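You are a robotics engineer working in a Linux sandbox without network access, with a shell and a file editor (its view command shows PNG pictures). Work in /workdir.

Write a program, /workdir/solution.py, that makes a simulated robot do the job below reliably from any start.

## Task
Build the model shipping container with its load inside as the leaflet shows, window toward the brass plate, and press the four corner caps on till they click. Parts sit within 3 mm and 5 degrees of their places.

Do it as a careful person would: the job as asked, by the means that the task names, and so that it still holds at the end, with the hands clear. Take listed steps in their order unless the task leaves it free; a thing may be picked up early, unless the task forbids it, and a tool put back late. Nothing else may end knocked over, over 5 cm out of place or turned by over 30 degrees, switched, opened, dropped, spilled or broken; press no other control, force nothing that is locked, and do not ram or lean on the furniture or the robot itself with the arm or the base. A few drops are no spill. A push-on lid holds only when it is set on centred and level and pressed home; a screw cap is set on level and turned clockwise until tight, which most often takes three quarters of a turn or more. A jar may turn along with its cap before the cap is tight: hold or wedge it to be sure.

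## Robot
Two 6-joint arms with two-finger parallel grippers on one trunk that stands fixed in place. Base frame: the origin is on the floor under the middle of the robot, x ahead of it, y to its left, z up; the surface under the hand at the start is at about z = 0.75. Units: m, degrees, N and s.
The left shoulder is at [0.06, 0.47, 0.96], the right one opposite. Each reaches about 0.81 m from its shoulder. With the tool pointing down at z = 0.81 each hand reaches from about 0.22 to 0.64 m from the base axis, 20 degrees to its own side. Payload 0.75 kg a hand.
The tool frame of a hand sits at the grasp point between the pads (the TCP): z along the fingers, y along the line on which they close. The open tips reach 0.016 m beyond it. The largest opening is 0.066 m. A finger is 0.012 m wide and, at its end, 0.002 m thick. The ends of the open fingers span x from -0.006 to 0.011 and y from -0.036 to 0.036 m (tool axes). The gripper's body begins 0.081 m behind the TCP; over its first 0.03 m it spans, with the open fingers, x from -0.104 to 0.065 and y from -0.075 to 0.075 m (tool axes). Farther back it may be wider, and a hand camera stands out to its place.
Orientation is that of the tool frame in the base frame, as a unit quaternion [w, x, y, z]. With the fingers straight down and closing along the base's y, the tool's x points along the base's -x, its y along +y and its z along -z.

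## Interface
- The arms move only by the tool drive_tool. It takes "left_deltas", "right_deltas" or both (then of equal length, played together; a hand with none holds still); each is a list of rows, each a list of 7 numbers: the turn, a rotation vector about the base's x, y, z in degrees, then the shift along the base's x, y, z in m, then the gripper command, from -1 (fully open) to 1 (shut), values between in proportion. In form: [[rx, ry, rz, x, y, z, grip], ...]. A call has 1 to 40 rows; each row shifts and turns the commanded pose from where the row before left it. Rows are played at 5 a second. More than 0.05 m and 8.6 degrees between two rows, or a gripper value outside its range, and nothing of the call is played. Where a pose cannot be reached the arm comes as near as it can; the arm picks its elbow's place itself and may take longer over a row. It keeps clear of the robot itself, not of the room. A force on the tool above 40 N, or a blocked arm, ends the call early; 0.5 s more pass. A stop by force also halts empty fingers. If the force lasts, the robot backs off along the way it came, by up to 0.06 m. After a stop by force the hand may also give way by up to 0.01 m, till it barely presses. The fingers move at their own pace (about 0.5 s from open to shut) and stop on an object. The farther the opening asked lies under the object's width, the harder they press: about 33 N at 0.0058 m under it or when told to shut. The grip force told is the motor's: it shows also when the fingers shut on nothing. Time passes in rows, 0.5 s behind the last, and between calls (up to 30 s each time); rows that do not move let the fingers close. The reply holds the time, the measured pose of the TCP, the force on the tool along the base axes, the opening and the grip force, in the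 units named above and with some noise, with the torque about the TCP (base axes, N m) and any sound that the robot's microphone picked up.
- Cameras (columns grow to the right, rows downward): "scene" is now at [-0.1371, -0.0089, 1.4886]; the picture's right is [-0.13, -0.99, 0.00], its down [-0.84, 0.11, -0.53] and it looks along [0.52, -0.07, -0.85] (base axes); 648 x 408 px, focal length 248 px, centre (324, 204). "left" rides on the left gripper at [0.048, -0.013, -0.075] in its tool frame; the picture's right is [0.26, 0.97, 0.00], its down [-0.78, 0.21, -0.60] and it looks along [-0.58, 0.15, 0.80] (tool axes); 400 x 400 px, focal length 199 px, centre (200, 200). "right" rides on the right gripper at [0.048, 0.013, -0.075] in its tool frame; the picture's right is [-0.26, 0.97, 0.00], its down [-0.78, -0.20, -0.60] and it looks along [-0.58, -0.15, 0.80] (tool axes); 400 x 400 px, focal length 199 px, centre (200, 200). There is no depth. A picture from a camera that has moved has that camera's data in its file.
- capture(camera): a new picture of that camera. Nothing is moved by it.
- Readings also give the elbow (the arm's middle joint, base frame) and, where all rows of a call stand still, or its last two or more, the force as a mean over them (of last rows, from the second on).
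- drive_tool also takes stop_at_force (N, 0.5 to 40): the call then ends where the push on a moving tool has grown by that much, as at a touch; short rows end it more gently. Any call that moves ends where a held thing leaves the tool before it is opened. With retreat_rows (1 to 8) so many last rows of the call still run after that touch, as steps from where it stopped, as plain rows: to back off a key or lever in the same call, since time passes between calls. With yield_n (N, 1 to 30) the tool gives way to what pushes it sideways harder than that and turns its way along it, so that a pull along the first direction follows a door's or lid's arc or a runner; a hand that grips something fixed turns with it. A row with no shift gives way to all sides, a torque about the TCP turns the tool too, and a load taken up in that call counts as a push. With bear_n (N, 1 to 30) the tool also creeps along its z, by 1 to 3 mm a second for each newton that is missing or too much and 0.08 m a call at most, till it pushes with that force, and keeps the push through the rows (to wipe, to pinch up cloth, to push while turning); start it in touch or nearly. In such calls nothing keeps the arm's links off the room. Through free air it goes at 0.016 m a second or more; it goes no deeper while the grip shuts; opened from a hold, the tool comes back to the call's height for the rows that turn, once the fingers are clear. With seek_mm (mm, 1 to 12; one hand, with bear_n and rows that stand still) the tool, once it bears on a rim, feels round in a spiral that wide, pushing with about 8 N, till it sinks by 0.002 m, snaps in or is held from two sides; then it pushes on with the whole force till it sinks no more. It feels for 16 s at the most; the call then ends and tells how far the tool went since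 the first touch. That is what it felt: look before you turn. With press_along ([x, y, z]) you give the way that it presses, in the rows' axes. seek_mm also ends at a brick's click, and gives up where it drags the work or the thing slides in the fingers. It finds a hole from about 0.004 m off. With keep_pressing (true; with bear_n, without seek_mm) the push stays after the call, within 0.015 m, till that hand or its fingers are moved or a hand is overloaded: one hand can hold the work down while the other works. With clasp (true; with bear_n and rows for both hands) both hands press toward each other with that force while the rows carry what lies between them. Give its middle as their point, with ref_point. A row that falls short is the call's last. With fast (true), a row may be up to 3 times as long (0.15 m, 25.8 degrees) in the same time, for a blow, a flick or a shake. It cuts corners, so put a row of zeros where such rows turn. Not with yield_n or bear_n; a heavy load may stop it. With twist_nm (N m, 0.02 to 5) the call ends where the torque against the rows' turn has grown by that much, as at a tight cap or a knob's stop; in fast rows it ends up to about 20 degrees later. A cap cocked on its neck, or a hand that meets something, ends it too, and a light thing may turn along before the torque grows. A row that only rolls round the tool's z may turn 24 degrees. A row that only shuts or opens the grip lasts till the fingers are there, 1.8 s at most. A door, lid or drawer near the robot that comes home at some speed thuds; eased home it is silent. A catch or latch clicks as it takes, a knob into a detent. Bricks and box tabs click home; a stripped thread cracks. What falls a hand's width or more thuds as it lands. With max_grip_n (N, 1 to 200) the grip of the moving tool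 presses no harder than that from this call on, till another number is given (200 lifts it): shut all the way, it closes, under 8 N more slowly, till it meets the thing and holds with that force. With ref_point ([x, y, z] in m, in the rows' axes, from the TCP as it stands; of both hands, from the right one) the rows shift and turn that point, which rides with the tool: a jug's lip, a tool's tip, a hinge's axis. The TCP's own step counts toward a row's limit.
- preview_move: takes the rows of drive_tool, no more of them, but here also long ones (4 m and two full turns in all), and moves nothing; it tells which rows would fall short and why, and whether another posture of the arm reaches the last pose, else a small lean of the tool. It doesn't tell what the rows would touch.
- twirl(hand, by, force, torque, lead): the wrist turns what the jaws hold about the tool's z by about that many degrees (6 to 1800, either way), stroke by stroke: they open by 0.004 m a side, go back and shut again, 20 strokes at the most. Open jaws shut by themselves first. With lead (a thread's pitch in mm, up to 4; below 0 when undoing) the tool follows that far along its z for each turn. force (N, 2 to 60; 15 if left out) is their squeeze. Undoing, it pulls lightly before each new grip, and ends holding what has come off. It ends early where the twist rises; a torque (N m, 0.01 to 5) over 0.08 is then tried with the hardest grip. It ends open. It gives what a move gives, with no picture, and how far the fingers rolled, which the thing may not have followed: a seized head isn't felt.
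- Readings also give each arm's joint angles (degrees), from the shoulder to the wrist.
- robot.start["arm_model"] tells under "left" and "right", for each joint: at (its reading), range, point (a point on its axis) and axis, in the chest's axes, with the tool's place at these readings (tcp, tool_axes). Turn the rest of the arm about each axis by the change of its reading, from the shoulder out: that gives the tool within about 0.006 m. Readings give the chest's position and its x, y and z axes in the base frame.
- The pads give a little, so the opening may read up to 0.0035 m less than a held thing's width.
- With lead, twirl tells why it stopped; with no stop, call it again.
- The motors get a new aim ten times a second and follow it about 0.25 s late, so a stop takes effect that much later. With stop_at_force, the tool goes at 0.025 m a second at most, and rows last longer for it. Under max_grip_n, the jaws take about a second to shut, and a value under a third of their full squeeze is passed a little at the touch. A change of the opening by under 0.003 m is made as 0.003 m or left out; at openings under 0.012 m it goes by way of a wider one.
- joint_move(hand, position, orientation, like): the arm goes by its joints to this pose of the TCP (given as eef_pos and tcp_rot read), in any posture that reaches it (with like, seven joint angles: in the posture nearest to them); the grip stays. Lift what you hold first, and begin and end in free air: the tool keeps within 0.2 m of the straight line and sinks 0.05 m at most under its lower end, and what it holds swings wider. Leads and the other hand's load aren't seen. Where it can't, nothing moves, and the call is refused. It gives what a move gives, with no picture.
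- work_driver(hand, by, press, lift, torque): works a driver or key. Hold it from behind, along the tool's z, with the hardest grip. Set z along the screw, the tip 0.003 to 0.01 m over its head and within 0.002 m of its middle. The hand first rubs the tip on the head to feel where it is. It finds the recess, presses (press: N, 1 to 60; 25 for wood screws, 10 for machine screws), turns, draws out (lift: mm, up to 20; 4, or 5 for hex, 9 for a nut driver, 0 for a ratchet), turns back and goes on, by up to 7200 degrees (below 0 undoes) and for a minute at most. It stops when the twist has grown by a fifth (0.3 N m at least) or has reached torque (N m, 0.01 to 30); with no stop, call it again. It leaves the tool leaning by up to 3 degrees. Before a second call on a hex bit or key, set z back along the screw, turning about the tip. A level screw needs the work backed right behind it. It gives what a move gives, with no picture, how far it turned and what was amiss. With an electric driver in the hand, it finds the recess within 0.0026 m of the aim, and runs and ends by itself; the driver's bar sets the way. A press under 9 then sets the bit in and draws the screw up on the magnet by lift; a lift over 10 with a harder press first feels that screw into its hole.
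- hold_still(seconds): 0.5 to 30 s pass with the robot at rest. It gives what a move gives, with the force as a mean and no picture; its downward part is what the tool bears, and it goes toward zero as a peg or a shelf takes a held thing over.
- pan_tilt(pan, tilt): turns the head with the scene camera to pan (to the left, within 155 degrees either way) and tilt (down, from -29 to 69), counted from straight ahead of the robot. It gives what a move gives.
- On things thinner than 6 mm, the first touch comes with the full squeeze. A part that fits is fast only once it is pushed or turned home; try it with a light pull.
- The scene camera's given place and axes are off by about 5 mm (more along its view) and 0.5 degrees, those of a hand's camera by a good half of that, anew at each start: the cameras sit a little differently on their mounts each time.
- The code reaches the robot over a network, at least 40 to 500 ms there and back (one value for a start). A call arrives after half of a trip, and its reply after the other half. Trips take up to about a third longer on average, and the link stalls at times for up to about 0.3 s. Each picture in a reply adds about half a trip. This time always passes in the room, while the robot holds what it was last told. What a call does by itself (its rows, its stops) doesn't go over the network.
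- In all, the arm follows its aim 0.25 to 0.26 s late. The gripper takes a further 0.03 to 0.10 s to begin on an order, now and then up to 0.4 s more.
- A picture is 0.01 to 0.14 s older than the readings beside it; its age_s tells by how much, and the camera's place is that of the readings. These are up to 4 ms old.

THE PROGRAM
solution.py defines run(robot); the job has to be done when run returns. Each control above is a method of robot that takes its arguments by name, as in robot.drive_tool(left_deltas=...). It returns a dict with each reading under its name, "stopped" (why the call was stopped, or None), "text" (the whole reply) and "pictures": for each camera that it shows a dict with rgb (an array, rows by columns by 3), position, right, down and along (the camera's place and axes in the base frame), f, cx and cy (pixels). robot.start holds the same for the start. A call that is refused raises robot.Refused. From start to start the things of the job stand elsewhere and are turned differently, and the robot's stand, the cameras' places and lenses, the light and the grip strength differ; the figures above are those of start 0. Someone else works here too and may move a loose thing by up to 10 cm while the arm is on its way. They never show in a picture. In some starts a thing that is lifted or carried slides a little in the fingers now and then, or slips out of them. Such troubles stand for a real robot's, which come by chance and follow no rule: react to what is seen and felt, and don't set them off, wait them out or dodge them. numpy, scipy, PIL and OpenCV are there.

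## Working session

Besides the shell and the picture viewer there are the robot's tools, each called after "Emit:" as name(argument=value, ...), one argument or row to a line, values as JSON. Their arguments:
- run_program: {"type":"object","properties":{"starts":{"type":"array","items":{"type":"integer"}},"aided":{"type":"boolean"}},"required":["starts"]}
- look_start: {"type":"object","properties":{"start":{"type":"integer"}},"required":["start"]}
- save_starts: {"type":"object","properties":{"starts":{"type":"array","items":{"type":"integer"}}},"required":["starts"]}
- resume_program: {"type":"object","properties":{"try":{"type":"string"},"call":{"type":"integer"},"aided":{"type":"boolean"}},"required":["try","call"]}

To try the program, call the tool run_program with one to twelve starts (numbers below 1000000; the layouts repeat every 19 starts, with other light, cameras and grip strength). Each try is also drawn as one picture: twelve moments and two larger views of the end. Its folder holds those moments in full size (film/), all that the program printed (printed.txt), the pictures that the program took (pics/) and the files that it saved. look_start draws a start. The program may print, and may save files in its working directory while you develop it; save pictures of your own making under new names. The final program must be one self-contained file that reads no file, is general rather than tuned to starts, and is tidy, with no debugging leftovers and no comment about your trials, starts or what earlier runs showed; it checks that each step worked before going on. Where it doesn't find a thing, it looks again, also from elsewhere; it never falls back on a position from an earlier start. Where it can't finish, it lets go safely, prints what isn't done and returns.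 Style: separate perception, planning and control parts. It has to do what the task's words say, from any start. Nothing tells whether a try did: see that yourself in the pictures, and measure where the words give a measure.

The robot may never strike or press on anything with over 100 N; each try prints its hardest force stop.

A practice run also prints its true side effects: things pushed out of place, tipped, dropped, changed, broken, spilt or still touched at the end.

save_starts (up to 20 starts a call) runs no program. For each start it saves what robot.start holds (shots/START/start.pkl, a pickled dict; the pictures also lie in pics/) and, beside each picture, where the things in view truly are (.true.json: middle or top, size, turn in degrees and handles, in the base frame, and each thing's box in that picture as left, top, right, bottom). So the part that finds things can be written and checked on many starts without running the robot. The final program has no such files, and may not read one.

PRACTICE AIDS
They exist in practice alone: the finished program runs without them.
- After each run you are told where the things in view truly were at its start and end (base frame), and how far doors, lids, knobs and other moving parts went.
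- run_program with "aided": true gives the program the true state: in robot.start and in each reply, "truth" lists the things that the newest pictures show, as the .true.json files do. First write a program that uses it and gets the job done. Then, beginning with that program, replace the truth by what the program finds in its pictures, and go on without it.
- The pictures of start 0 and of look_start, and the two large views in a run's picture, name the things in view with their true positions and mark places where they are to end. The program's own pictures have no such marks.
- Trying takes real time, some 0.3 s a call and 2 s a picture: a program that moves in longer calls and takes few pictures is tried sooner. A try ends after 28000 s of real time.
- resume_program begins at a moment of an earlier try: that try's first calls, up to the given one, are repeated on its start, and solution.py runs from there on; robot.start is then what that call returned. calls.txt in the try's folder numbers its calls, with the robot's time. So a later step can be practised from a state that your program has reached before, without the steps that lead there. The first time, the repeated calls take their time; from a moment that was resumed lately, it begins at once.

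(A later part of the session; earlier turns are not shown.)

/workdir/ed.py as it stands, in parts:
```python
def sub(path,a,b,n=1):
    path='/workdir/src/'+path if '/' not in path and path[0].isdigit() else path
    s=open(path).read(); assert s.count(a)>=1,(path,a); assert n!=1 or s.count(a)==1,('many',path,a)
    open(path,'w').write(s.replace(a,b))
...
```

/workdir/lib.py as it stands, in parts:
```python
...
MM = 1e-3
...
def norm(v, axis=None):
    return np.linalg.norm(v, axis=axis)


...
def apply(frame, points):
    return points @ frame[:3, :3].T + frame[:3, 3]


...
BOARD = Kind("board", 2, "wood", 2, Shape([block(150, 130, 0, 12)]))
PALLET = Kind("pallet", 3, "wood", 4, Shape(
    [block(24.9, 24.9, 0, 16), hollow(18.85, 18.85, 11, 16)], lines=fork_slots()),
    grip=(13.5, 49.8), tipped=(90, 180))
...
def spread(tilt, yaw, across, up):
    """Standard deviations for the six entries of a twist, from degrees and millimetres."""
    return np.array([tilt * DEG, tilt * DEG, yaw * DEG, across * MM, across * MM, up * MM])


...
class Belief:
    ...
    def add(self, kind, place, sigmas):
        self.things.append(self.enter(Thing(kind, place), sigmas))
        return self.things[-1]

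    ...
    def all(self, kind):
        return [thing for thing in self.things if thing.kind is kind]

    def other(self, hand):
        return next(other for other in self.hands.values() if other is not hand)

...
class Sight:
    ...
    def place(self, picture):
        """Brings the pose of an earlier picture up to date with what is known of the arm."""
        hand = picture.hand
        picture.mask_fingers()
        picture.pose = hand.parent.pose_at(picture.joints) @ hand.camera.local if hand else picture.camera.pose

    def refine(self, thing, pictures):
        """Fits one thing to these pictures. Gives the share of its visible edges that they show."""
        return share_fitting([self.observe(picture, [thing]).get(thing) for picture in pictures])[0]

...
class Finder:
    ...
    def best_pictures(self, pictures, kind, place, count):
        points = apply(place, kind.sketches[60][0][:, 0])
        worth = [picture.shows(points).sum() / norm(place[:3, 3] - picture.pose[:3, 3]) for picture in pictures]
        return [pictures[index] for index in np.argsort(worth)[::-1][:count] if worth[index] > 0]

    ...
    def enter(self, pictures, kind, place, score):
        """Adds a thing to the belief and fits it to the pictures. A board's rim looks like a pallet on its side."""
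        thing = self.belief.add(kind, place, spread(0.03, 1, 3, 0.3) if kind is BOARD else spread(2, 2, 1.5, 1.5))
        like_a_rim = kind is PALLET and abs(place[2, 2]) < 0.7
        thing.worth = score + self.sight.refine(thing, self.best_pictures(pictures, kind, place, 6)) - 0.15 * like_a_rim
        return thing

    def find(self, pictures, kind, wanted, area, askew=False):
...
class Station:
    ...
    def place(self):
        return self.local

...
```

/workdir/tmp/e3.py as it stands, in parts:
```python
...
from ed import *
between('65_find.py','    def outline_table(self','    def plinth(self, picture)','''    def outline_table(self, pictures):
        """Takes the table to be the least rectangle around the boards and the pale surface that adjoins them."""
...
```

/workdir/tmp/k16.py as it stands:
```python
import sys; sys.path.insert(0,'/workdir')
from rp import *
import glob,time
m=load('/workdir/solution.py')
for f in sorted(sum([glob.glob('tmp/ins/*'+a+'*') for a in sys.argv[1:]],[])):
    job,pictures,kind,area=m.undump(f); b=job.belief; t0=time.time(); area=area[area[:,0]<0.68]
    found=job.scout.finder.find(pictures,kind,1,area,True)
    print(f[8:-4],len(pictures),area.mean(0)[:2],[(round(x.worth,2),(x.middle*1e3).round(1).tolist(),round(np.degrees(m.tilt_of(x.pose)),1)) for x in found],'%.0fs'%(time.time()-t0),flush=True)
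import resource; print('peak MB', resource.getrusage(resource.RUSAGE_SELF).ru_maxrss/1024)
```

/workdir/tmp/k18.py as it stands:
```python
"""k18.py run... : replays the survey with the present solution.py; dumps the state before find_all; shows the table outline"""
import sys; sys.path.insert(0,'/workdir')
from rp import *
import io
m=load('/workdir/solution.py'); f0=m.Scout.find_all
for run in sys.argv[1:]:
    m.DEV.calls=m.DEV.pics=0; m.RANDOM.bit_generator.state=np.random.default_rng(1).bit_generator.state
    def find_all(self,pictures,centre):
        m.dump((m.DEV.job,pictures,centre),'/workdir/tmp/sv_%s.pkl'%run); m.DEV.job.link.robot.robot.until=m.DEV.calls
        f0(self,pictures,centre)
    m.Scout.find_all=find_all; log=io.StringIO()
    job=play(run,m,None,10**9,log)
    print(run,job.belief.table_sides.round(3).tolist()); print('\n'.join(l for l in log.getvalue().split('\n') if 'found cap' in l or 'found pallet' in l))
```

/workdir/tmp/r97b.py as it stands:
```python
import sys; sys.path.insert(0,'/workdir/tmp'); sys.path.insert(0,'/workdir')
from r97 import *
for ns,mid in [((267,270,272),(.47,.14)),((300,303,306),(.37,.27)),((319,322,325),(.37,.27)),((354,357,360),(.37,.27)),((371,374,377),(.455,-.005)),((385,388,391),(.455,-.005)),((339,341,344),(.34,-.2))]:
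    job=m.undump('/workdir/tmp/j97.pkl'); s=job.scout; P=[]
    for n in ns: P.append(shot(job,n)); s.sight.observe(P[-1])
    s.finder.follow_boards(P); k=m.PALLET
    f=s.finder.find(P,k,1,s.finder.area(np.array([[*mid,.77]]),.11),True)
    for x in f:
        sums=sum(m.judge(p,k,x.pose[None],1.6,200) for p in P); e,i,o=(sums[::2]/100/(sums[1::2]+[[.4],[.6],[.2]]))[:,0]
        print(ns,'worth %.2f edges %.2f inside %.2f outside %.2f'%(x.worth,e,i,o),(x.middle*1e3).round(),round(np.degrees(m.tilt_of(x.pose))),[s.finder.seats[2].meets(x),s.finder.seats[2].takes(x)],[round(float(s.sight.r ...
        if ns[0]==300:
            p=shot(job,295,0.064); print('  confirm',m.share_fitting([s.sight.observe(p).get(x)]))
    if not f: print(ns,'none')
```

```bash
cd /workdir && cmp solution.py tmp/final024.py && echo "solution = final024" && cat src/90_fit.py
```

```text
solution = final024


# ======================================================================================
# Control: taking parts and setting them in
# ======================================================================================

class Fitter:
    """Carries out the moves that the planners chose, and checks each."""

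    HOVER = 2.5 * MM
    DIP = 4.5 * MM
    DIPS = 7
    NO_FORCE = np.zeros(3)

    def __init__(self, scout, planner):
        self.scout, self.planner, self.origin, self.pushed = scout, planner, None, set()
        self.link, self.belief, self.arms = scout.link, scout.belief, scout.arms

    def approach(self, touch, place, height, opening):
        """Brings the open hand that high above a grip."""
        arm, tool = self.arms[touch.hand], touch.tool(place)
        if any(map(self.belief.held, self.arms)):
            raise Trouble("a hand is not free")
        self.scout.clear(self.belief.other(touch.hand))
        arm.open(min(opening, touch.hand.opening + 1 * MM))
        arm.travel(touch.hand.joints_for(shifted(tool, way_up(tool) * height)))
        arm.open(opening)

    def grasp(self, touch, place, kind):
        """Goes down around what stands at that place and shuts the fingers on it."""
        arm, tool = self.arms[touch.hand], touch.tool(place)
        up = way_up(tool)
        arm.open(touch.opening)
        height = (touch.hand.pose - tool)[:3, 3] @ up
        arm.settle(shifted(tool, up * height), np.eye(4), spread(2, 2, 2, 4), 2)
        try:
            arm.straight(shifted(tool, up * 4 * MM), 9 * MM)
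            if (touch.hand.pose - tool)[:3, 3] @ up > 9 * MM:
                raise Trouble(f"the fingers do not pass the {kind.name}")
            arm.settle(tool @ pose(PADS), pose(PADS), spread(1.2, 1.2, 1, 1.1), 3)
            arm.shut(kind.squeeze)
            note("shut", touch.hand.opening / MM)
            if not arm.holds(touch.grip.width):
                raise Trouble(f"the fingers missed the {kind.name}")
        except Trouble:
            self.withdraw(touch.hand, touch.opening, height)
            raise

    def withdraw(self, hand, opening, height):
        self.arms[hand].open(opening)
        self.arms[hand].rise(way_up(hand.pose) * height)

    def pull(self, touch, rod, course):
        """Slides the plinth by one of its rods."""
        hand, plinth, foot = touch.hand, self.scout.plinth, pose((rod.real, rod.imag, 0))
        self.approach(touch, course[0], touch.station.lift, touch.opening)
        self.scout.track_plinth(self.scout.snap(hand))
        self.grasp(touch, plinth.pose @ foot, ROD)
        start = hand.pose
        try:
            self.arms[hand].drag([touch.tool(place) @ inverse(touch.tool(course[0])) @ start for place in course])
        finally:
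            shift = (hand.pose - start)[:3, 3] * (1, 1, 0)
            nearest = min(course, key=lambda place: norm((place - course[0])[:3, 3] - shift))
            place = pose(course[0][:3, 3] + shift, nearest[:3, :3])
            self.belief.put(plinth, None, place @ inverse(foot), spread(0.03, 0.1, 0.1, 0.3))
            self.belief.loosen(plinth, spread(0, 7, 3, 0), place)
            self.withdraw(hand, touch.opening, touch.station.lift)

    def take(self, thing, touch, leave):
        """Picks a part up. False if it is not where it was, so that the grip has to be planned anew."""
        hand, before = touch.hand, thing.pose
        self.approach(touch, before, Planner.CLEAR, WIDEST if thing.kind in WALLS else touch.opening)
        if not self.scout.confirm(thing, hand):
            return False
        change = twist_between(touch.tool(before), touch.tool(thing.pose))
        if norm(change[3:]) > 5 * MM or norm(change[:3]) > 7 * DEG:
            return False
        thing.sure, self.origin = False, Station(thing.pose, thing.kind.turns, touch.station.depth)
        self.grasp(touch, thing.pose, thing.kind)
        self.attach(thing, touch, leave)
        self.link.clicked = False
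        self.arms[hand].rise(Z * touch.station.lift)
        return True

    def attach(self, thing, touch, leave):
        """The fingers have centred and squared the part. Its frame is turned to that of where it is to go."""
        hand, grip = touch.hand, touch.grip
        held = inverse(hand.pose) @ thing.pose @ touch.turn @ grip.frame
        held = pose(held[:3, 3] * (1, 0, 1), turn_onto(held[:3, 1], Y) @ held[:3, :3])
        self.belief.put(thing, hand, hand.pose @ held @ inverse(leave.turn @ grip.frame), np.zeros(6))
        self.may_have_slid(thing, 1.5 * CREEP)
        thing.width = grip.width

    def may_have_slid(self, thing, sigmas):
        self.belief.loosen(thing, sigmas, thing.parent.pose @ pose(PADS))

    def headroom(self, thing):
        """How much lower than it is thought to a corner of a held part may hang."""
        tilt = np.sqrt(np.diag(self.belief.doubt(thing, thing.parent))[:2].max())
        return min(2.5 * tilt * thing.shape.radius, 45 * MM)

    def holds(self, thing):
        return isinstance(thing.parent, Hand) and self.arms[thing.parent].holds(thing.width)

    def check_hold(self, thing):
        if not self.holds(thing):
            raise Trouble(f"the {thing.kind.name} has slipped out")

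    @staticmethod
    def height(thing, station):
        return (thing.pose - station.place)[2, 3]

    def deliver(self, thing, station, opening):
        """Sets a held part down, at a second go if need be. Gives the hands that are there to see it."""
        try:
            return self.set_down(thing, station, opening)
        except Trouble as trouble:
            if not self.holds(thing):
                raise
            print(f"Trying again, as {trouble}.")
            self.arms[thing.parent].park()
            self.scout.locate_plinth(thing.parent)
            return self.set_down(thing, station, opening)

    def set_down(self, thing, station, opening):
        """Carries a held part to a station, sets it in and lets go."""
        hand, arm = thing.parent, self.arms[thing.parent]
        eyes = self.line_up(thing, station)
        try:
            if station.depth:
                self.engage(thing, station, eyes)
            if station.depth > 20 * MM:
                eyes = [hand]
                with contextlib.suppress(Trouble):
                    self.scout.clear(self.belief.other(hand))
            if thing.kind is CAP and isinstance(station, Seat):
                self.press(thing, station)
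            else:
                self.lower(thing, station)
                self.centre(thing, station)
        except Trouble:
            self.may_have_slid(thing, SLIDE)
            arm.rise(Z * (station.lift - self.height(thing, station)))
            arm.rise(Z * self.headroom(thing))
            raise
        finally:
            self.may_have_pushed(thing, station)
        self.let_go(thing, station, opening)
        return eyes

    def let_go(self, thing, station, opening):
        """Opens the fingers. The part drops the rest of the way, and one that is askew tips level."""
        hand, height, seated = thing.parent, self.height(thing, station), isinstance(station, Seat)
        self.arms[hand].open(opening)
        place, sigmas = shifted(thing.pose, -Z * height), spread(1.2, 1.5, 0.8, 0.8)
        thing.sure = not seated and np.abs(station.place[2, :3]).max() > 0.999
        if seated:
            place = flat_pose(*thing.middle[:2], place[2, 3], yaw_of(place))
            sigmas = spread(0.3, min(0.4 * MM / thing.shape.high[0] / DEG, 1.5), 0.5, 0.3 + max(height / MM - 2.5, 0))
        elif not thing.sure:
            floor = ground(self.belief, thing.middle[None], thing)[0]
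            place = shifted(thing.kind.resting(levelled(place)), np.r_[thing.middle[:2], floor])
        self.belief.put(thing, station.plinth if seated else None, place, sigmas)
        self.withdraw(hand, opening, Planner.CLEAR)

    def line_up(self, thing, station):
        """Carries a held part to above a station and measures it there. Gives the hands that see it."""
        hand, arm = thing.parent, self.arms[thing.parent]
        for _ in range(4):
            self.check_hold(thing)
            turn_about, headroom = self.planner.best_turn(thing, station), self.headroom(thing)
            if turn_about is None:
                break
            self.belief.reframe(thing, inverse(turn_about))
            self.scout.clear(self.belief.other(hand))
            above = arm.farthest(shifted(station.place, Z * station.lift) @ inverse(thing.local), Z * headroom)
            arm.travel(hand.joints_for(above))
            self.check_hold(thing)
            eyes, goal = self.scout.post_lookout(thing), above @ thing.local
            self.scout.watch(thing, eyes)
            error = twist_between(thing.pose, goal)
            note("lined up", thing.kind.name, len(eyes), error / spread(1, 1, 1, 1), headroom / MM)
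            if norm(error[:3]) < 5 * DEG and norm(error[3:]) < 10 * MM and headroom < 20 * MM:
                return eyes
        raise Trouble(f"the {thing.kind.name} sits badly in the fingers")

    def hover(self, thing, mouth):
        """The pose just above the mouth from which a swing of the shoulder brings the part into it."""
        hand = thing.parent
        above = np.clip((thing.pose - mouth)[2, 3], self.HOVER - 0.5 * MM, self.HOVER + 0.5 * MM)
        joints = self.arms[hand].swung(hand.joints_for(mouth @ inverse(thing.local)), thing.local, -above)
        return hand.pose_at(joints) @ thing.local

    @staticmethod
    def tolerances(thing, station):
        half = thing.shape.high[:2]
        return np.r_[np.minimum(0.9 * MM / half[::-1], 1 * DEG), min(0.3 * station.play[1] / half[0], 1 * DEG),
                     0.45 * station.play, 1 * MM]

    def aim_at(self, thing, station, aim, eyes):
        """Holds a part just above a station's mouth, but for the twist given as the aim. Gives what came of that."""
        tolerances = self.tolerances(thing, station)
        for look in range(3):
            goal = self.hover(thing, nudge(station.mouth, aim))
            error = twist_between(thing.pose, goal)
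            if look and (np.abs(error) < 1.5 * tolerances).all():
                break
            if look and norm(error[:3]) > 6 * DEG:
                raise Trouble(f"the {thing.kind.name} has slid in the fingers")
            self.arms[thing.parent].settle(goal, thing.local, tolerances, 12)
            self.check_hold(thing)
            if look < 2:
                self.scout.watch(thing, eyes)
        if self.height(thing, station) > station.depth + self.HOVER + 3.5 * MM:
            raise Trouble(f"the {thing.kind.name} is caught on something")
        return aim + twist_between(goal, thing.pose)

    def engage(self, thing, station, eyes):
        """Brings a held part into the mouth of a station: aim, dip, and after a miss aim anew."""
        misses = []
        for _ in range(self.DIPS):
            doubt = self.belief.doubt(thing, self.scout.plinth)
            aim = self.aim_at(thing, station, next_aim(thing.kind, station.play, misses, doubt), eyes)
            entered = self.dip(thing, station, eyes)
            if entered.all():
                return
            misses.append((aim, entered))
            note("miss", thing.kind.name, len(misses), aim / spread(1, 1, 1, 1), entered)
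            self.arms[thing.parent].rise(Z * (self.HOVER + 1.5 * MM - self.ends(thing, station).min()))
            self.may_have_slid(thing, CREEP)
            self.may_have_pushed(thing, station)
        raise Trouble(f"the {thing.kind.name} does not go in")

    @staticmethod
    def ends(thing, station):
        """How high above a station's mouth the two ends of a part's underside are."""
        return apply(thing.pose, np.outer((-1, 1), X) * thing.shape.high)[:, 2] - station.mouth[2, 3]

    def dip(self, thing, station, eyes):
        """Sinks a held part into the mouth below it, at a light push or a firmer one. Gives which ends went in.

        A wall sinks even with one end on top of a post, as it tips in the fingers. Only a look tells.
        """
        arm = self.arms[thing.parent]
        for depth in self.DIP, 1.5 * self.DIP:
            arm.swing(thing.local, self.ends(thing, station).mean() + depth, self.NO_FORCE)
            note("dip", thing.kind.name, twist_between(station.mouth, thing.pose) / spread(1, 1, 1, 1))
            sunk = self.ends(thing, station).mean() < -2.2 * MM
            if sunk:
                break
        if not sunk or thing.kind not in WALLS:
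            return np.full(2, sunk)
        arm.straight(shifted(station.mouth, -Z * 8 * MM) @ inverse(thing.local), 3 * MM, self.NO_FORCE)
        note("deeper", twist_between(station.mouth, thing.pose) / spread(1, 1, 1, 1))
        self.may_have_slid(thing, SLIDE / 3)
        self.scout.watch(thing, eyes)
        note("ends", self.ends(thing, station) / MM)
        return self.ends(thing, station) < -3 * MM

    def may_have_pushed(self, thing, station):
        """A wall shifts and twists its posts on their rods."""
        for guide in station.guides if thing.kind in WALLS else []:
            self.belief.loosen(guide.part, spread(0, 2, 0.4, 0))
            self.pushed.add(guide)

    def lower(self, thing, station):
        """Goes down till the part rests, or in a recess nearly does, with more force where it binds.

        One that sticks when it is well in may yet fall home once it is let go.
        """
        arm, force, floor = self.arms[thing.parent], 0, 0.8 * MM if station.depth else -1.5 * MM
        while force <= 12 and self.height(thing, station) > floor + 1.3 * MM:
            before = self.height(thing, station)
            goal = before - 35 * MM if before > 40 * MM else floor
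            arm.straight(shifted(station.home, Z * goal) @ inverse(thing.local), 6 * MM, -Z * force)
            note("lower", thing.kind.name, force, twist_between(station.home, thing.pose) / spread(1, 1, 1, 1))
            self.check_hold(thing)
            if not station.depth:
                return
            if norm((thing.pose - station.home)[:2, 3]) > 4 * MM:
                raise Trouble(f"the {thing.kind.name} is pushed off its way")
            if self.height(thing, station) > goal + (5 * MM if goal > floor else 0):
                force += 4
        if self.height(thing, station) > max(3 * MM, station.depth / 2):
            raise Trouble(f"the {thing.kind.name} is stuck")

    def centre(self, thing, station):
        """Brings a part that is all but down into the middle of its play."""
        if isinstance(station, Seat) and thing.kind not in (POST, ROOF):
            if thing.kind in WALLS:
                self.scout.track_plinth(self.scout.snap(thing.parent))
            middle, goal = pose(thing.shape.middle), shifted(station.home, Z * max(self.height(thing, station), 1 * MM))
            tolerances = 1.3 * self.tolerances(thing, station)
            self.arms[thing.parent].settle(goal @ middle, thing.local @ middle, tolerances, 4, self.NO_FORCE)

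    def square(self, seat):
        """Pushes a post flat against its rod with one finger, till a look shows that it is not twisted."""
        for _ in range(3):
            touch = self.planner.prod(seat)
            hand, arm, end = touch.hand, self.arms[touch.hand], touch.grip.end
            self.approach(touch, seat.home, Planner.CLEAR, Prod.OPENING)
            self.scout.track_plinth(self.scout.snap(hand))
            tool, inward = touch.tool(seat.home), -(seat.home @ touch.turn)[:3, 1]
            arm.straight(tool, 9 * MM)
            arm.settle(tool @ end, end, spread(2, 1.5, 0.8, 2), 3)
            for depth, force in (1 * MM, 0), (2 * MM, 2.5), (-Prod.GAP, 0):
                arm.straight(shifted(tool, inward * (Prod.GAP + depth)), 3 * MM, inward * force)
                note("prod", force, twist_between(seat.home @ touch.turn @ touch.grip.frame, hand.pose @ end)[3:] / MM)
            self.withdraw(hand, Prod.OPENING, Planner.CLEAR)
            self.belief.put(seat.part, seat.plinth, seat.home, spread(0.2, 3, 0.5, 0.2))
            if self.scout.twist_of(seat.part) < 3.5 * DEG:
                return
        raise Trouble("a post stays twisted")

    def press(self, cap, seat):
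        """Pushes a held cap down its rod, harder and harder, till it clicks."""
        for force in 0, 6, 11, 16, 21, 26:
            goal = max(self.height(cap, seat) - (2 if force else 8) * MM, -2 * MM)
            self.arms[cap.parent].straight(shifted(seat.place, Z * goal) @ inverse(cap.local), 4 * MM, -Z * force)
            note("press", force, twist_between(seat.place, cap.pose) / spread(1, 1, 1, 1), self.link.clicked)
            if self.link.clicked:
                return
            self.check_hold(cap)
            if self.height(cap, seat) < -3 * MM:
                break
        raise Trouble("the cap does not click")

    def verify(self, thing, seat, eyes):
        """Looks whether a part sits in its seat: first by the cameras of those hands, then from elsewhere."""
        traces = [self.scout.track_plinth(self.scout.snap(hand)).get(thing) for hand in eyes]
        if share_fitting(traces)[0] < Sight.CLEAR or not seat.takes(thing):
            if self.scout.study(thing) < Sight.GOOD or not seat.takes(thing):
                raise Trouble(f"the {thing.kind.name} does not sit right")
        self.accept(thing, seat)

    def accept(self, thing, seat):
        """Makes a part one of the model."""
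        if thing.parent is None:
            self.belief.put(thing, seat.plinth, thing.pose, spread(0.5, 0.5, 0.5, 0.5))
        seat.part, thing.sure, thing.missed, self.link.clicked = thing, True, 0, False
        self.belief.pin(thing, pose(np.r_[thing.pose[:2, 3], seat.place[2, 3]], rot(Z * yaw_of(thing.pose))),
                        spread(0.3, 1000, 1000, 0.3), seat.plinth)

    def put_away(self, thing):
        """Puts a held part down on a free spot; a wall goes back into its rack if it can."""
        stations = itertools.chain([self.origin] * (thing.kind in WALLS), self.planner.anywhere(thing))
        within_reach = (station for station in stations if self.planner.best_turn(thing, station) is not None)
        for station in itertools.islice(within_reach, 4):
            with contextlib.suppress(Trouble):
                self.deliver(thing, station, min(thing.width + 8 * MM, WIDEST))
            if not self.holds(thing):
                return

    def free_hands(self):
        """Puts down what the hands still hold. Gives the kind and the last place of each part that they lost."""
        lost = []
        for hand in self.arms:
            thing = self.belief.held(hand)
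            if thing and self.holds(thing):
                self.put_away(thing)
            if thing and thing.parent is hand and not self.holds(thing):
                lost.append((thing.kind, thing.middle))
                self.belief.remove(thing)
                with contextlib.suppress(Trouble):
                    self.withdraw(hand, min(thing.width + 6 * MM, WIDEST), Planner.CLEAR)
        return lost
```

```bash
cd /workdir && cat tmp/r97.py; cat rp.py | head -80; ls tmp/ins | wc -l; ls tmp/ins | grep pal
```

```text
import sys; sys.path.insert(0,'/workdir')
from rp import *
import glob,json
m=load('/workdir/solution.py'); D='/workdir/runs/024_start97/pics/'
F={int(os.path.basename(f).split('_')[0]):f for f in glob.glob(D+'*.png')}
def data(n): return dict(json.load(open(F[n][:-3]+'json')),rgb=cv2.imread(F[n])[...,::-1].copy())
def shot(job,n,opening=0.066):
    d=data(n); name=F[n].split('_')[-1][:-4]; b=job.belief
    for h,a in job.arms.items():
        if h.name!=name: b.read(h,a.home,0.066)
    if name=='scene': return job.scout.sight.picture(d)
    h=b.hands[name]; b.read(h,h.parent.chain.solve(m.camera_pose(d)@m.inverse(m.CAMERA_MOUNT[name])),opening)
    return job.scout.sight.picture(d,h)
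if __name__=='__main__':
    S=stream('023_start78'); job=m.Job(m.Recorder(Replay(S,m))); s=job.scout; m.DEV.log=sys.stdout
    q=[7,9,12,14,17,19,22,24,27,30,32,36,39,41,44,46,49,51,54,56,59,62]
    m.Scout.view=lambda self,*a,**k: shot(job,q.pop(0)); m.Scout.overview=lambda self: shot(job,4)
    m.Scout.refind=m.Scout.search=lambda *a: None; m.Arm.jump=lambda *a: None
    nt=m.note; m.note=lambda *a: None if a[0]=='  saw' else nt(*a)
    job.prepare(); b=job.belief
    for p in b.all(m.PALLET): b.remove(p)
    s.spot_plinth(shot(job,328)); print(s.measure_model(shot(job,259)), m.state_of(s.plinth))
    s.finder.seats=job.steps[0]
    for seat in job.steps[0][:2]:
        t=b.add(m.PALLET,seat.place,m.spread(.5,.5,.5,.5)); job.fitter.accept(t,seat)
    print({t.kind.name:round(tr.fit,2) for t,tr in s.track_plinth(shot(job,377)).items()})
    m.dump(job,'/workdir/tmp/j97.pkl')
"""replay a recorded run through the solution.py that made it (or another file)"""
import os; os.environ['OMP_NUM_THREADS']='1'
import pickle, sys, numpy as np, cv2, importlib.util
np.set_printoptions(suppress=True,linewidth=220,precision=2)
def stream(run):
    out=[]; f=open(f'/workdir/runs/{run}/stream.pkl','rb')
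    while True:
        try: out.append(pickle.load(f))
        except EOFError: return out
def load(path):
    spec=importlib.util.spec_from_file_location('sol',path); m=importlib.util.module_from_spec(spec); sys.modules['sol']=m; spec.loader.exec_module(m); m.DEV.draw=False; return m
class Done(BaseException): pass
def pic(p): return dict(p,rgb=cv2.imdecode(p['rgb'],-1))
class Replay:
    class Refused(Exception): pass
    def __init__(self,S,m,until=10**9): self.S={s[0]:s for s in S}; self.m=m; self.start=S[0][3]; self.until=until
    def __getattr__(self,control):
        def call(**kw):
            n=self.m.DEV.calls
            if n>self.until or n not in self.S: raise Done()
            _,c,k,r,t=self.S[n]
            if c!=control: print('diverged at',n,c,control); raise Done()
            return dict(r,pictures={a:pic(p) for a,p in r['pictures'].items()})
        return call
def play(run,m,snap=None,until=10**9,log=None):
    S=stream(run); robot=m.Recorder(Replay(S,m,until)); m.DEV.log=log; m.snapshot=lambda job:None
    try:
        if snap:
            job,m.DEV.calls,m.DEV.pics,m.RANDOM.bit_generator.state=m.undump(f'/workdir/runs/{run}/snap/{snap:04d}.pkl',robot); m.DEV.job=job
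        else:
            job=m.DEV.job=m.Job(robot); job.prepare()
        job.build()
    except Done: pass
    return job
54
021_52_0137_pal.pkl
021_57_0129_pal.pkl
021_57_0135_pal.pkl
021_57_0186_pal.pkl
021_58_0168_pal.pkl
021_59_0142_pal.pkl
021_62_0145_pal.pkl
022_64_0157_pal.pkl
022_64_0168_pal.pkl
022_64_0174_pal.pkl
022_64_0180_pal.pkl
022_64_0187_pal.pkl
```

```bash
cd /workdir && ./build.sh && cat lib.py dev_tail.py > tmp/dev.py && sed -i "s#load('/workdir/solution.py')#load(os.environ.get('SOL','/workdir/tmp/dev.py'))#" tmp/k16.py tmp/r97.py tmp/k18.py && grep -n "load(" tmp/k18.py sim.py simbatch.sh; cat simbatch.sh; (time python3 tmp/k16.py pal) 2>&1 | tail -20; (time python3 tmp/r97b.py) 2>&1 | tail -20
```

```text
tmp/k18.py:5:m=load(os.environ.get('SOL','/workdir/tmp/dev.py')); f0=m.Scout.find_all
sim.py:5:m=load(os.environ.get('SOL','/workdir/solution.py')); globals().update({k:v for k,v in vars(m).items() if not k.startswith('__') and k not in('print','run','picture','observe','fill','prepare')})
sim.py:80:        T,_=pickle.load(open('/workdir/tmp/worlds.pkl','rb'))[layout]; s.things=[]; s.fix=[]
#!/bin/bash
# simbatch.sh out "slip slide move" seed layouts...
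cd /workdir; out=$1; p=$2; seed=$3; shift 3; cp solution.py tmp/sol_$out.py; : > tmp/$out.txt
printf "%s\n" "$@" | SOL=/workdir/tmp/sol_$out.py xargs -P ${PAR:-2} -I{} sh -c "nice python3 sim.py {} $seed $p > tmp/$out.{}.part 2>&1; cat tmp/$out.{}.part >> tmp/$out.txt; rm tmp/$out.{}.part"
021_52_0137_pal 3 [0.35 0.48] [(np.float64(1.93), [347.4, 483.5, 766.8], np.float64(19.5))] 1s
021_57_0129_pal 3 [0.42 0.13] [(np.float64(1.87), [421.1, 125.2, 770.2], np.float64(179.8))] 1s
021_57_0135_pal 3 [0.36 0.11] [(np.float64(1.94), [344.3, 114.3, 767.4], np.float64(22.3))] 1s
021_57_0186_pal 3 [0.38 0.29] [(np.float64(1.86), [380.4, 288.9, 769.6], np.float64(0.0))] 1s
021_58_0168_pal 3 [ 0.45 -0.21] [(np.float64(1.88), [452.7, -212.5, 767.2], np.float64(17.0))] 1s
021_59_0142_pal 3 [0.36 0.47] [(np.float64(1.92), [360.9, 465.3, 767.4], np.float64(19.9))] 1s
021_62_0145_pal 3 [ 0.42 -0.37] [(np.float64(1.93), [418.6, -370.5, 769.6], np.float64(0.0))] 1s
022_64_0157_pal 3 [0.38 0.31] [(np.float64(1.81), [337.8, 337.6, 766.4], np.float64(21.5))] 1s
022_64_0168_pal 3 [0.38 0.31] [] 1s
022_64_0174_pal 3 [0.4  0.27] [] 1s
022_64_0180_pal 3 [0.47 0.28] [] 1s
022_64_0187_pal 5 [ 0.39 -0.02] [(np.float64(1.4), [358.7, -14.1, 795.0], np.float64(139.8))] 1s
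peak MB 188.375

real	0m12.911s
user	0m12.358s
sys	0m0.243s
(267, 270, 272) worth 1.92 edges 0.59 inside 0.90 outside 0.25 [476. 121. 758.] 180 [np.False_, np.False_] [0.97, 0.87, 0.77]
(300, 303, 306) worth 1.42 edges 0.49 inside 0.71 outside 0.64 [365. 275. 787.] 90 [np.False_, np.False_] [0.89, 0.64, 0.63]
  confirm (np.float64(0.6882307025892981), np.float64(174.0))
(319, 322, 325) worth 1.25 edges 0.36 inside 0.87 outside 0.56 [341. 227. 773.] 157 [np.False_, np.False_] [0.09, 0.67, 0.19]
(354, 357, 360) worth 1.37 edges 0.44 inside 0.62 outside 0.72 [365. 275. 787.] 90 [np.False_, np.False_] [0.72, 0.82, 0.72]
(371, 374, 377) worth 1.47 edges 0.43 inside 0.89 outside 0.60 [390. -13. 787.] 173 [np.False_, np.False_] [0.68, 0.43, 0.44]
(385, 388, 391) worth 1.22 edges 0.26 inside 0.85 outside 0.53 [387.  10. 788.] 160 [np.False_, np.False_] [0.57, 0.53, 0.35]
(339, 341, 344) none

real	0m11.512s
user	0m11.293s
sys	0m0.158s
```

```bash
cd /workdir && cat tmp/k18.py; cat src/78_slide.py | head -110; cat src/55_search.py
```

```text
"""k18.py run... : replays the survey with the present solution.py; dumps the state before find_all; shows the table outline"""
import sys; sys.path.insert(0,'/workdir')
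from rp import *
import io
m=load(os.environ.get('SOL','/workdir/tmp/dev.py')); f0=m.Scout.find_all
for run in sys.argv[1:]:
    m.DEV.calls=m.DEV.pics=0; m.RANDOM.bit_generator.state=np.random.default_rng(1).bit_generator.state
    def find_all(self,pictures,centre):
        m.dump((m.DEV.job,pictures,centre),'/workdir/tmp/sv_%s.pkl'%run); m.DEV.job.link.robot.robot.until=m.DEV.calls
        f0(self,pictures,centre)
    m.Scout.find_all=find_all; log=io.StringIO()
    job=play(run,m,None,10**9,log)
    print(run,job.belief.table_sides.round(3).tolist()); print('\n'.join(l for l in log.getvalue().split('\n') if 'found cap' in l or 'found pallet' in l))


# ======================================================================================
# Planning: the leaflet, and where the plinth has to stand for it
# ======================================================================================

class Seat(Station):
    """A station on the plinth for one part, in millimetres and degrees."""

    def __init__(self, plinth, kind, x, y, z, depth, play=(0.9, 0.9), yaw=0, guides=()):
        place = flat_pose(x * MM, y * MM, z * MM, yaw * DEG)
        super().__init__(place, kind.turns, depth * MM, np.array(play) * MM, guides)
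        self.plinth, self.kind, self.part = plinth, kind, None

    @property
    def home(self):
        return self.plinth.pose @ self.local

    @property
    def place(self):
        """Where the part has to go, given where its guides have come to stand."""
        place, guides = self.local, [guide for guide in self.guides if guide.part]
        if len(guides) == len(self.guides) == 1:
            below = guides[0].part.local
            place = flat_pose(*below[:2, 3], place[2, 3], yaw_of(below))
        elif len(guides) == 2:
            first, second = (apply(guide.part.local, Z * POST.height + 7 * MM * np.round(
                unit((self.local - guide.local)[:3, 3]) * 0.7)) for guide in guides)
            along = (second - first) * np.sign((second - first) @ place[:3, 0])
            place = flat_pose(*(first + second)[:2] / 2, place[2, 3], np.arctan2(along[1], along[0]))
        return self.plinth.pose @ place

    def meets(self, part):
        """Whether the part is of this seat's kind, and stands in it or at its mouth."""
        offset = part.middle - apply(self.place, part.shape.middle)
        return (part.kind is self.kind and tilt_of(part.pose) < 25 * DEG and norm(offset[:2]) < 10 * MM
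                and -5 * MM < offset[2] < self.depth + 5 * MM)

    def takes(self, part, slack=1.0):
        """Whether the part sits here, well within what the task allows. Along a wall, the posts see to that."""
        error = twist_between(self.home, part.pose) * (1, 1, bool(self.kind.folds), self.kind not in WALLS, 1, 1)
        rise = (apply(inverse(self.home) @ part.pose, part.shape.corners) - part.shape.corners)[:, 2].max()
        note("seat", self.kind.name, error / spread(1, 1, 1, 1), rise / MM)
        turned = norm(error[:2] if self.kind is POST else error[:3])
        return turned < slack * 4.2 * DEG and max(norm(error[3:]), rise) < slack * 2.7 * MM


def leaflet(plinth):
    """The steps of the leaflet. The plinth's x runs toward the door, and its -y toward the brass plate."""
    seat = functools.partial(Seat, plinth)
    pallets = [seat(PALLET, x, 0, 17.7, 5) for x in (-64, 0, 64)]
    load = [seat(kind, x, 0, 28.7, 5, guides=[pallet])
            for kind, x, pallet in zip((BIN, MARBLE, DRUM), (-64, 0, 64), pallets)]
    posts = [seat(POST, x, y, 22.7, 99) for x, y in RODS]

    def wall(kind, first, second):
        x, y = np.mean([RODS[first], RODS[second]], 0)
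        return seat(kind, x, y, 22.7, 85, (1.1, 0.7), 90 if x else 0, [posts[first], posts[second]])

    return [pallets, load, [seat(BIN, -64, 0, 57.7, 4, guides=load[:1])], posts,
            [wall(SHORT_WALL, 0, 1), wall(LONG_WALL, 1, 3)], [wall(WINDOW, 0, 2), wall(DOOR, 2, 3)],
            [seat(ROOF, 0, 0, 108.2, 13.5)], [seat(CAP, x, y, 111.7, 10) for x, y in RODS]]


def state_of(plinth):
    return np.array([[*plinth.pose[:2, 3], yaw_of(plinth.pose)]])


def effort(side, seat, states):
    """Roughly what it costs that arm to reach over the seat, for each (x, y, yaw) of the plinth."""
    count, leans = seat.kind.folds or 8, np.arange(0, 43, 7) * DEG
    turns = np.exp(1j * (states[:, 2:] + yaw_of(seat.local) + np.arange(count) * 2 * np.pi / count))
    shoulder = Chain(side).shoulder
    spots = (states[:, :2] - shoulder[:2]) @ (1, 1j) + np.exp(1j * states[:, 2]) * (seat.local[:2, 3] @ (1, 1j))
    flat = np.abs(spots[:, None, None] + 0.21 * turns[..., None] * np.sin(leans)).min(1)
    height = TABLE + seat.local[2, 3] + seat.lift + seat.kind.grip_height + 0.21 * np.cos(leans) - shoulder[2]
    stretch = np.maximum(np.hypot(flat, height) - 0.565, 0) / 0.025
    return np.minimum((0.5 * (leans / (25 * DEG)) ** 2 + 1.2 * stretch ** 2 + 9 * (stretch > 1.1)).min(1), 12)


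def side_of(thing):
    return 1 if thing.middle[1] > -0.03 else -1


def pair_up(parts, seats):
    """Which of the parts of one kind should go to which seat, so that each arm has least to stretch."""
    costs = [[effort(side_of(part), seat, state_of(seat.plinth))[0] for seat in seats] for part in parts]
    return [(parts[row], seats[column]) for row, column in zip(*linear_sum_assignment(costs))]


def next_aim(kind, play, misses, doubt):
    """The twist from a station's mouth that is likeliest to fit, given the misses and the filter's doubt.

    A miss is the twist at which the part met the mouth, and for each of its two ends whether that went in.
    """
    if not misses:
        return np.zeros(6)
    half, (tried, entered) = kind.shape.high[:2] * bool(kind.folds), map(np.array, zip(*misses))
    yaw = (0.45 if kind in WALLS else 0.25) * MM / max(half[0], 25 * MM)
    guesses = RANDOM.standard_t(3, (1500, 6)) * (0, 0, yaw, 0.6 * MM, 0.6 * MM, 0)
    guesses[:, 3:5] += RANDOM.multivariate_normal((0, 0), doubt[3:5, 3:5], len(guesses), check_valid="ignore")

    def fits(aims):
        gaps = aims[:, None] - guesses
        return (np.abs([gaps[..., 3:5] + end * gaps[..., 2:3] * half[::-1] for end in (-1, 1)]) < play).all(-1)

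    odds = np.prod(1 - 0.85 * fits(tried).all(0), 0) * np.prod(1 - 0.7 * (entered.T[..., None] & ~fits(tried)), (0, 1))
    aims = guesses[:300] * (1, 1, 0.6, 1, 1, 1)
    return aims[(fits(aims).all(0) @ odds).argmax()]



# ======================================================================================
# Perception: searching pictures for the pose of a thing
# ======================================================================================

RANDOM = np.random.default_rng(1)


def judge(picture, kind, poses, blur, count):
    """For each pose, sums of evidence and of weight: edges, colour inside, colour just outside."""
    marks, outline_only = kind.sketches[count]
    points, tangents, first, second = np.float32(marks).transpose(1, 0, 2)
    views = np.float32(inverse(picture.pose) @ poses)
    turns, shifts = views[:, :3, :3].transpose(1, 0, 2).reshape(-1, 3), views[:, :3, 3].T[..., None]
    eyes = -np.einsum("nij,ni->nj", views[:, :3, :3], views[:, :3, 3])
    width, height = picture.size

    def land(local):
        x, y, z = (turns @ np.float32(local).T).reshape(3, len(poses), -1) + shifts
        near = 1 / np.maximum(z, 0.01)
        x, y = x * near, y * near
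        column = (x * picture.focal + float(picture.centre[0] + 0.5)).clip(0, width - 1).astype(np.int32)
        row = (y * picture.focal + float(picture.centre[1] + 0.5)).clip(0, height - 1).astype(np.int32)
        index = row * int(width) + column
        return x, y, near, index, picture.free.take(index) * (z > 0.02)

    fronts = [eyes @ normals.T > (points * normals).sum(1) for normals in (first, second)]
    outline = fronts[0] ^ fronts[1]
    x, y, near, index, free = land(points)
    dx, dy, dz = (turns @ tangents.T).reshape(3, len(poses), -1)
    dx, dy = dx - x * dz, dy - y * dz
    length = np.sqrt(dx * dx + dy * dy) + 1e-6
    weight = (outline | (fronts[0] & ~outline_only)) * free * near
    field = picture.ridges(blur).reshape(-1, 2).take(index, 0).astype(np.float32)
    sums = [(weight * (field[..., 0] * (dx * dx - dy * dy) + 2 * field[..., 1] * dx * dy) / length).sum(1) / count,
            (weight * length).sum(1) / count]
    colour = picture.colour(kind.colour)
    for local, chosen in ((kind.filling, 1), (points[::2] + 3 * MM * (first + second)[::2], outline[:, ::2])):
        _, _, near, index, free = land(local)
        weight = chosen * free * near / len(local)
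        sums += [(weight * colour.take(index)).sum(1), weight.sum(1)]
    return np.array(sums)


def merit(pictures, kind, poses, blur, count=60):
    """How well each pose of a thing explains the pictures."""
    sums, middles = np.zeros((6, len(poses))), poses[:, :3] @ np.r_[kind.shape.middle, 1]
    for picture in pictures:
        shown = np.flatnonzero(picture.covers(middles, kind.shape.radius))
        for first in range(0, len(shown), 1500):
            chosen = shown[first:first + 1500]
            sums[:, chosen] += judge(picture, kind, poses[chosen], blur, count)
    edges, inside, outside = sums[::2] / 100 / (sums[1::2] + [[0.4], [0.6], [0.2]])
    return edges + 0.5 * inside - (0 if kind is PALLET else 0.35) * outside


def nudged(start, twists):
    steps = np.tile(np.eye(4), (len(twists), 1, 1))
    steps[:, :3, :3], steps[:, :3, 3] = Rotation.from_rotvec(twists[:, :3]).as_matrix(), twists[:, 3:]
    return start @ steps


def anneal(pictures, kind, start, root, blur, count):
    """The best pose near the start and its merit; root @ root.T is the covariance of the twist to it.

    The steps are measured in pixels and shrink together with the blur of the edges.
    """
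    points = kind.sketches[60][0][:, 0]
    probes = nudged(start, np.vstack([np.zeros(6), 0.01 * root.T]))
    moves = []
    for picture in pictures:
        pixels = np.array([picture.project(apply(probe, points)) for probe in probes])
        shown = picture.lookup(picture.free, apply(start, points))[1] > 0
        moves.append((pixels[1:, shown] - pixels[0, shown]).reshape(6, -1) / 0.01)
    moves = np.hstack(moves)
    squares, directions = np.linalg.eigh(moves @ moves.T / max(moves.shape[1], 1))
    best, steps = np.zeros((1, 6)), np.eye(6)
    levels = [level for level in (6, 4, 2.5) if level <= blur] + [1.6, 1.6, 1, 1, 1]
    for number, level in enumerate(levels):
        noise = RANDOM.standard_normal((count * (1 if number else 3), 6)) @ steps.T
        tries = np.vstack([best, best[np.arange(len(noise)) % len(best)] + noise])
        merits = merit(pictures, kind, nudged(start, tries @ root.T), level, 60 if level > 3 else 200)
        order = np.argsort(0.003 * (tries ** 2).sum(1) - merits)
        best, left = tries[order[:max(3, count // (10 + 3 * number))]], len(levels) - number
        steps = directions / np.sqrt(4 + squares.clip(0) / (level * min(0.5, 0.1 * left)) ** 2)
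    return nudge(start, root @ best[0]), merits[order[0]]


def align(traces, base, root):
    """The twist of a base under which the edges of all these things, which ride on it, best meet the picture's."""
    rows = np.vstack([trace.rows @ adjoint(inverse(trace.thing.pose) @ base.pose) for trace in traces]) @ root
    pixels, normals = (np.vstack([getattr(trace, name) for trace in traces]) for name in ("pixels", "normals"))
    steps, clear = traces[0].picture.profiles(pixels, normals, 30)
    crests = np.float32((clear >= cv2.dilate(clear, np.ones((1, 3)))) * np.clip(1.5 * clear - 0.5, 0, 1))
    best = np.zeros((1, 6))
    for blur, stride, count, kept in (4, 1, 4000, 40), (2, 0.12, 2000, 12), (1.2, 0.04, 600, 1):
        field = np.minimum(2.5 * blur * cv2.GaussianBlur(crests, (0, 1), blur), 1)
        tries = np.vstack([best, best[np.arange(count) % len(best)] + stride * RANDOM.standard_normal((count, 6))])
        columns = np.int32(2 * (tries @ rows.T - steps[0]) + 0.5).clip(0, len(steps) - 1)
        best = tries[np.argsort(0.003 * (tries ** 2).sum(1) - field[np.arange(len(rows)), columns].mean(1))[:kept]]
    return root @ best[0]


def root_of(cov):
    values, vectors = np.linalg.eigh(cov)
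    return vectors * np.sqrt(values.clip(0))


def about_middle(kind, sigmas):
    """A root of the covariance for turns about a thing's middle rather than its origin."""
    return adjoint(pose(kind.shape.middle)) @ np.diag(sigmas)
```

```bash
cd /workdir && cat > tmp/e30.py <<'EOF'
import sys; sys.path.insert(0,'/workdir')
from ed import sub
sub('65_find.py','''        """Adds a thing to the belief and fits it to the pictures. A board's rim looks like a pallet on its side."""
        thing = self.belief.add(kind, place, spread(0.03, 1, 3, 0.3) if kind is BOARD else spread(2, 2, 1.5, 1.5))
        like_a_rim = kind is PALLET and abs(place[2, 2]) < 0.7
        thing.worth = score + self.sight.refine(thing, self.best_pictures(pictures, kind, place, 6)) - 0.15 * like_a_rim
        return thing
''','''        """Adds a thing to the belief and fits it to the pictures. A known pallet is easily seen a second time."""
        middle = apply(place, kind.shape.middle)
        double = kind is PALLET and any(norm(other.middle - middle) < 45 * MM for other in self.belief.all(kind))
        thing = self.belief.add(kind, place, spread(0.03, 1, 3, 0.3) if kind is BOARD else spread(2, 2, 1.5, 1.5))
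        thing.worth = score + self.sight.refine(thing, self.best_pictures(pictures, kind, place, 6)) - 0.25 * double
        return thing
''')
EOF
python3 tmp/e30.py && ./build.sh && cat lib.py dev_tail.py > tmp/dev.py && (python3 tmp/k16.py pal > tmp/a.txt 2>&1 & python3 tmp/r97b.py > tmp/b.txt 2>&1; wait; cat tmp/a.txt tmp/b.txt); ls tmp/sv_*.pkl
```

```text
021_52_0137_pal 3 [0.35 0.48] [(np.float64(1.93), [347.4, 483.5, 766.8], np.float64(19.5))] 1s
021_57_0129_pal 3 [0.42 0.13] [(np.float64(1.87), [421.1, 125.2, 770.2], np.float64(179.8))] 1s
021_57_0135_pal 3 [0.36 0.11] [(np.float64(1.94), [344.3, 114.3, 767.4], np.float64(22.3))] 1s
021_57_0186_pal 3 [0.38 0.29] [(np.float64(1.86), [380.4, 288.9, 769.6], np.float64(0.0))] 1s
021_58_0168_pal 3 [ 0.45 -0.21] [(np.float64(1.88), [452.7, -212.5, 767.2], np.float64(17.0))] 1s
021_59_0142_pal 3 [0.36 0.47] [(np.float64(1.92), [360.9, 465.3, 767.4], np.float64(19.9))] 1s
021_62_0145_pal 3 [ 0.42 -0.37] [(np.float64(1.93), [418.6, -370.5, 769.6], np.float64(0.0))] 1s
022_64_0157_pal 3 [0.38 0.31] [(np.float64(1.81), [337.8, 337.6, 766.4], np.float64(21.5))] 1s
022_64_0168_pal 3 [0.38 0.31] [] 1s
022_64_0174_pal 3 [0.4  0.27] [] 1s
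022_64_0180_pal 3 [0.47 0.28] [] 1s
022_64_0187_pal 5 [ 0.39 -0.02] [(np.float64(1.27), [399.0, -61.7, 774.6], np.float64(148.5))] 1s
peak MB 189.6328125
(267, 270, 272) worth 1.92 edges 0.59 inside 0.90 outside 0.25 [476. 121. 758.] 180 [np.False_, np.False_] [0.97, 0.87, 0.77]
(300, 303, 306) worth 1.57 edges 0.49 inside 0.71 outside 0.64 [365. 275. 787.] 90 [np.False_, np.False_] [0.89, 0.64, 0.63]
  confirm (np.float64(0.6882307025892981), np.float64(174.0))
(319, 322, 325) worth 1.38 edges 0.40 inside 0.72 outside 0.50 [407. 277. 787.] 90 [np.False_, np.False_] [0.3, 0.0, 0.94]
(354, 357, 360) worth 1.53 edges 0.44 inside 0.62 outside 0.72 [365. 275. 787.] 90 [np.False_, np.False_] [0.71, 0.82, 0.73]
(371, 374, 377) none
(385, 388, 391) none
(339, 341, 344) none
tmp/sv_021_start56.pkl
tmp/sv_021_start59.pkl
tmp/sv_021_start61.pkl
tmp/sv_022_start64.pkl
tmp/sv_022_start65.pkl
tmp/sv_022_start70.pkl
tmp/sv_022_start75.pkl
```

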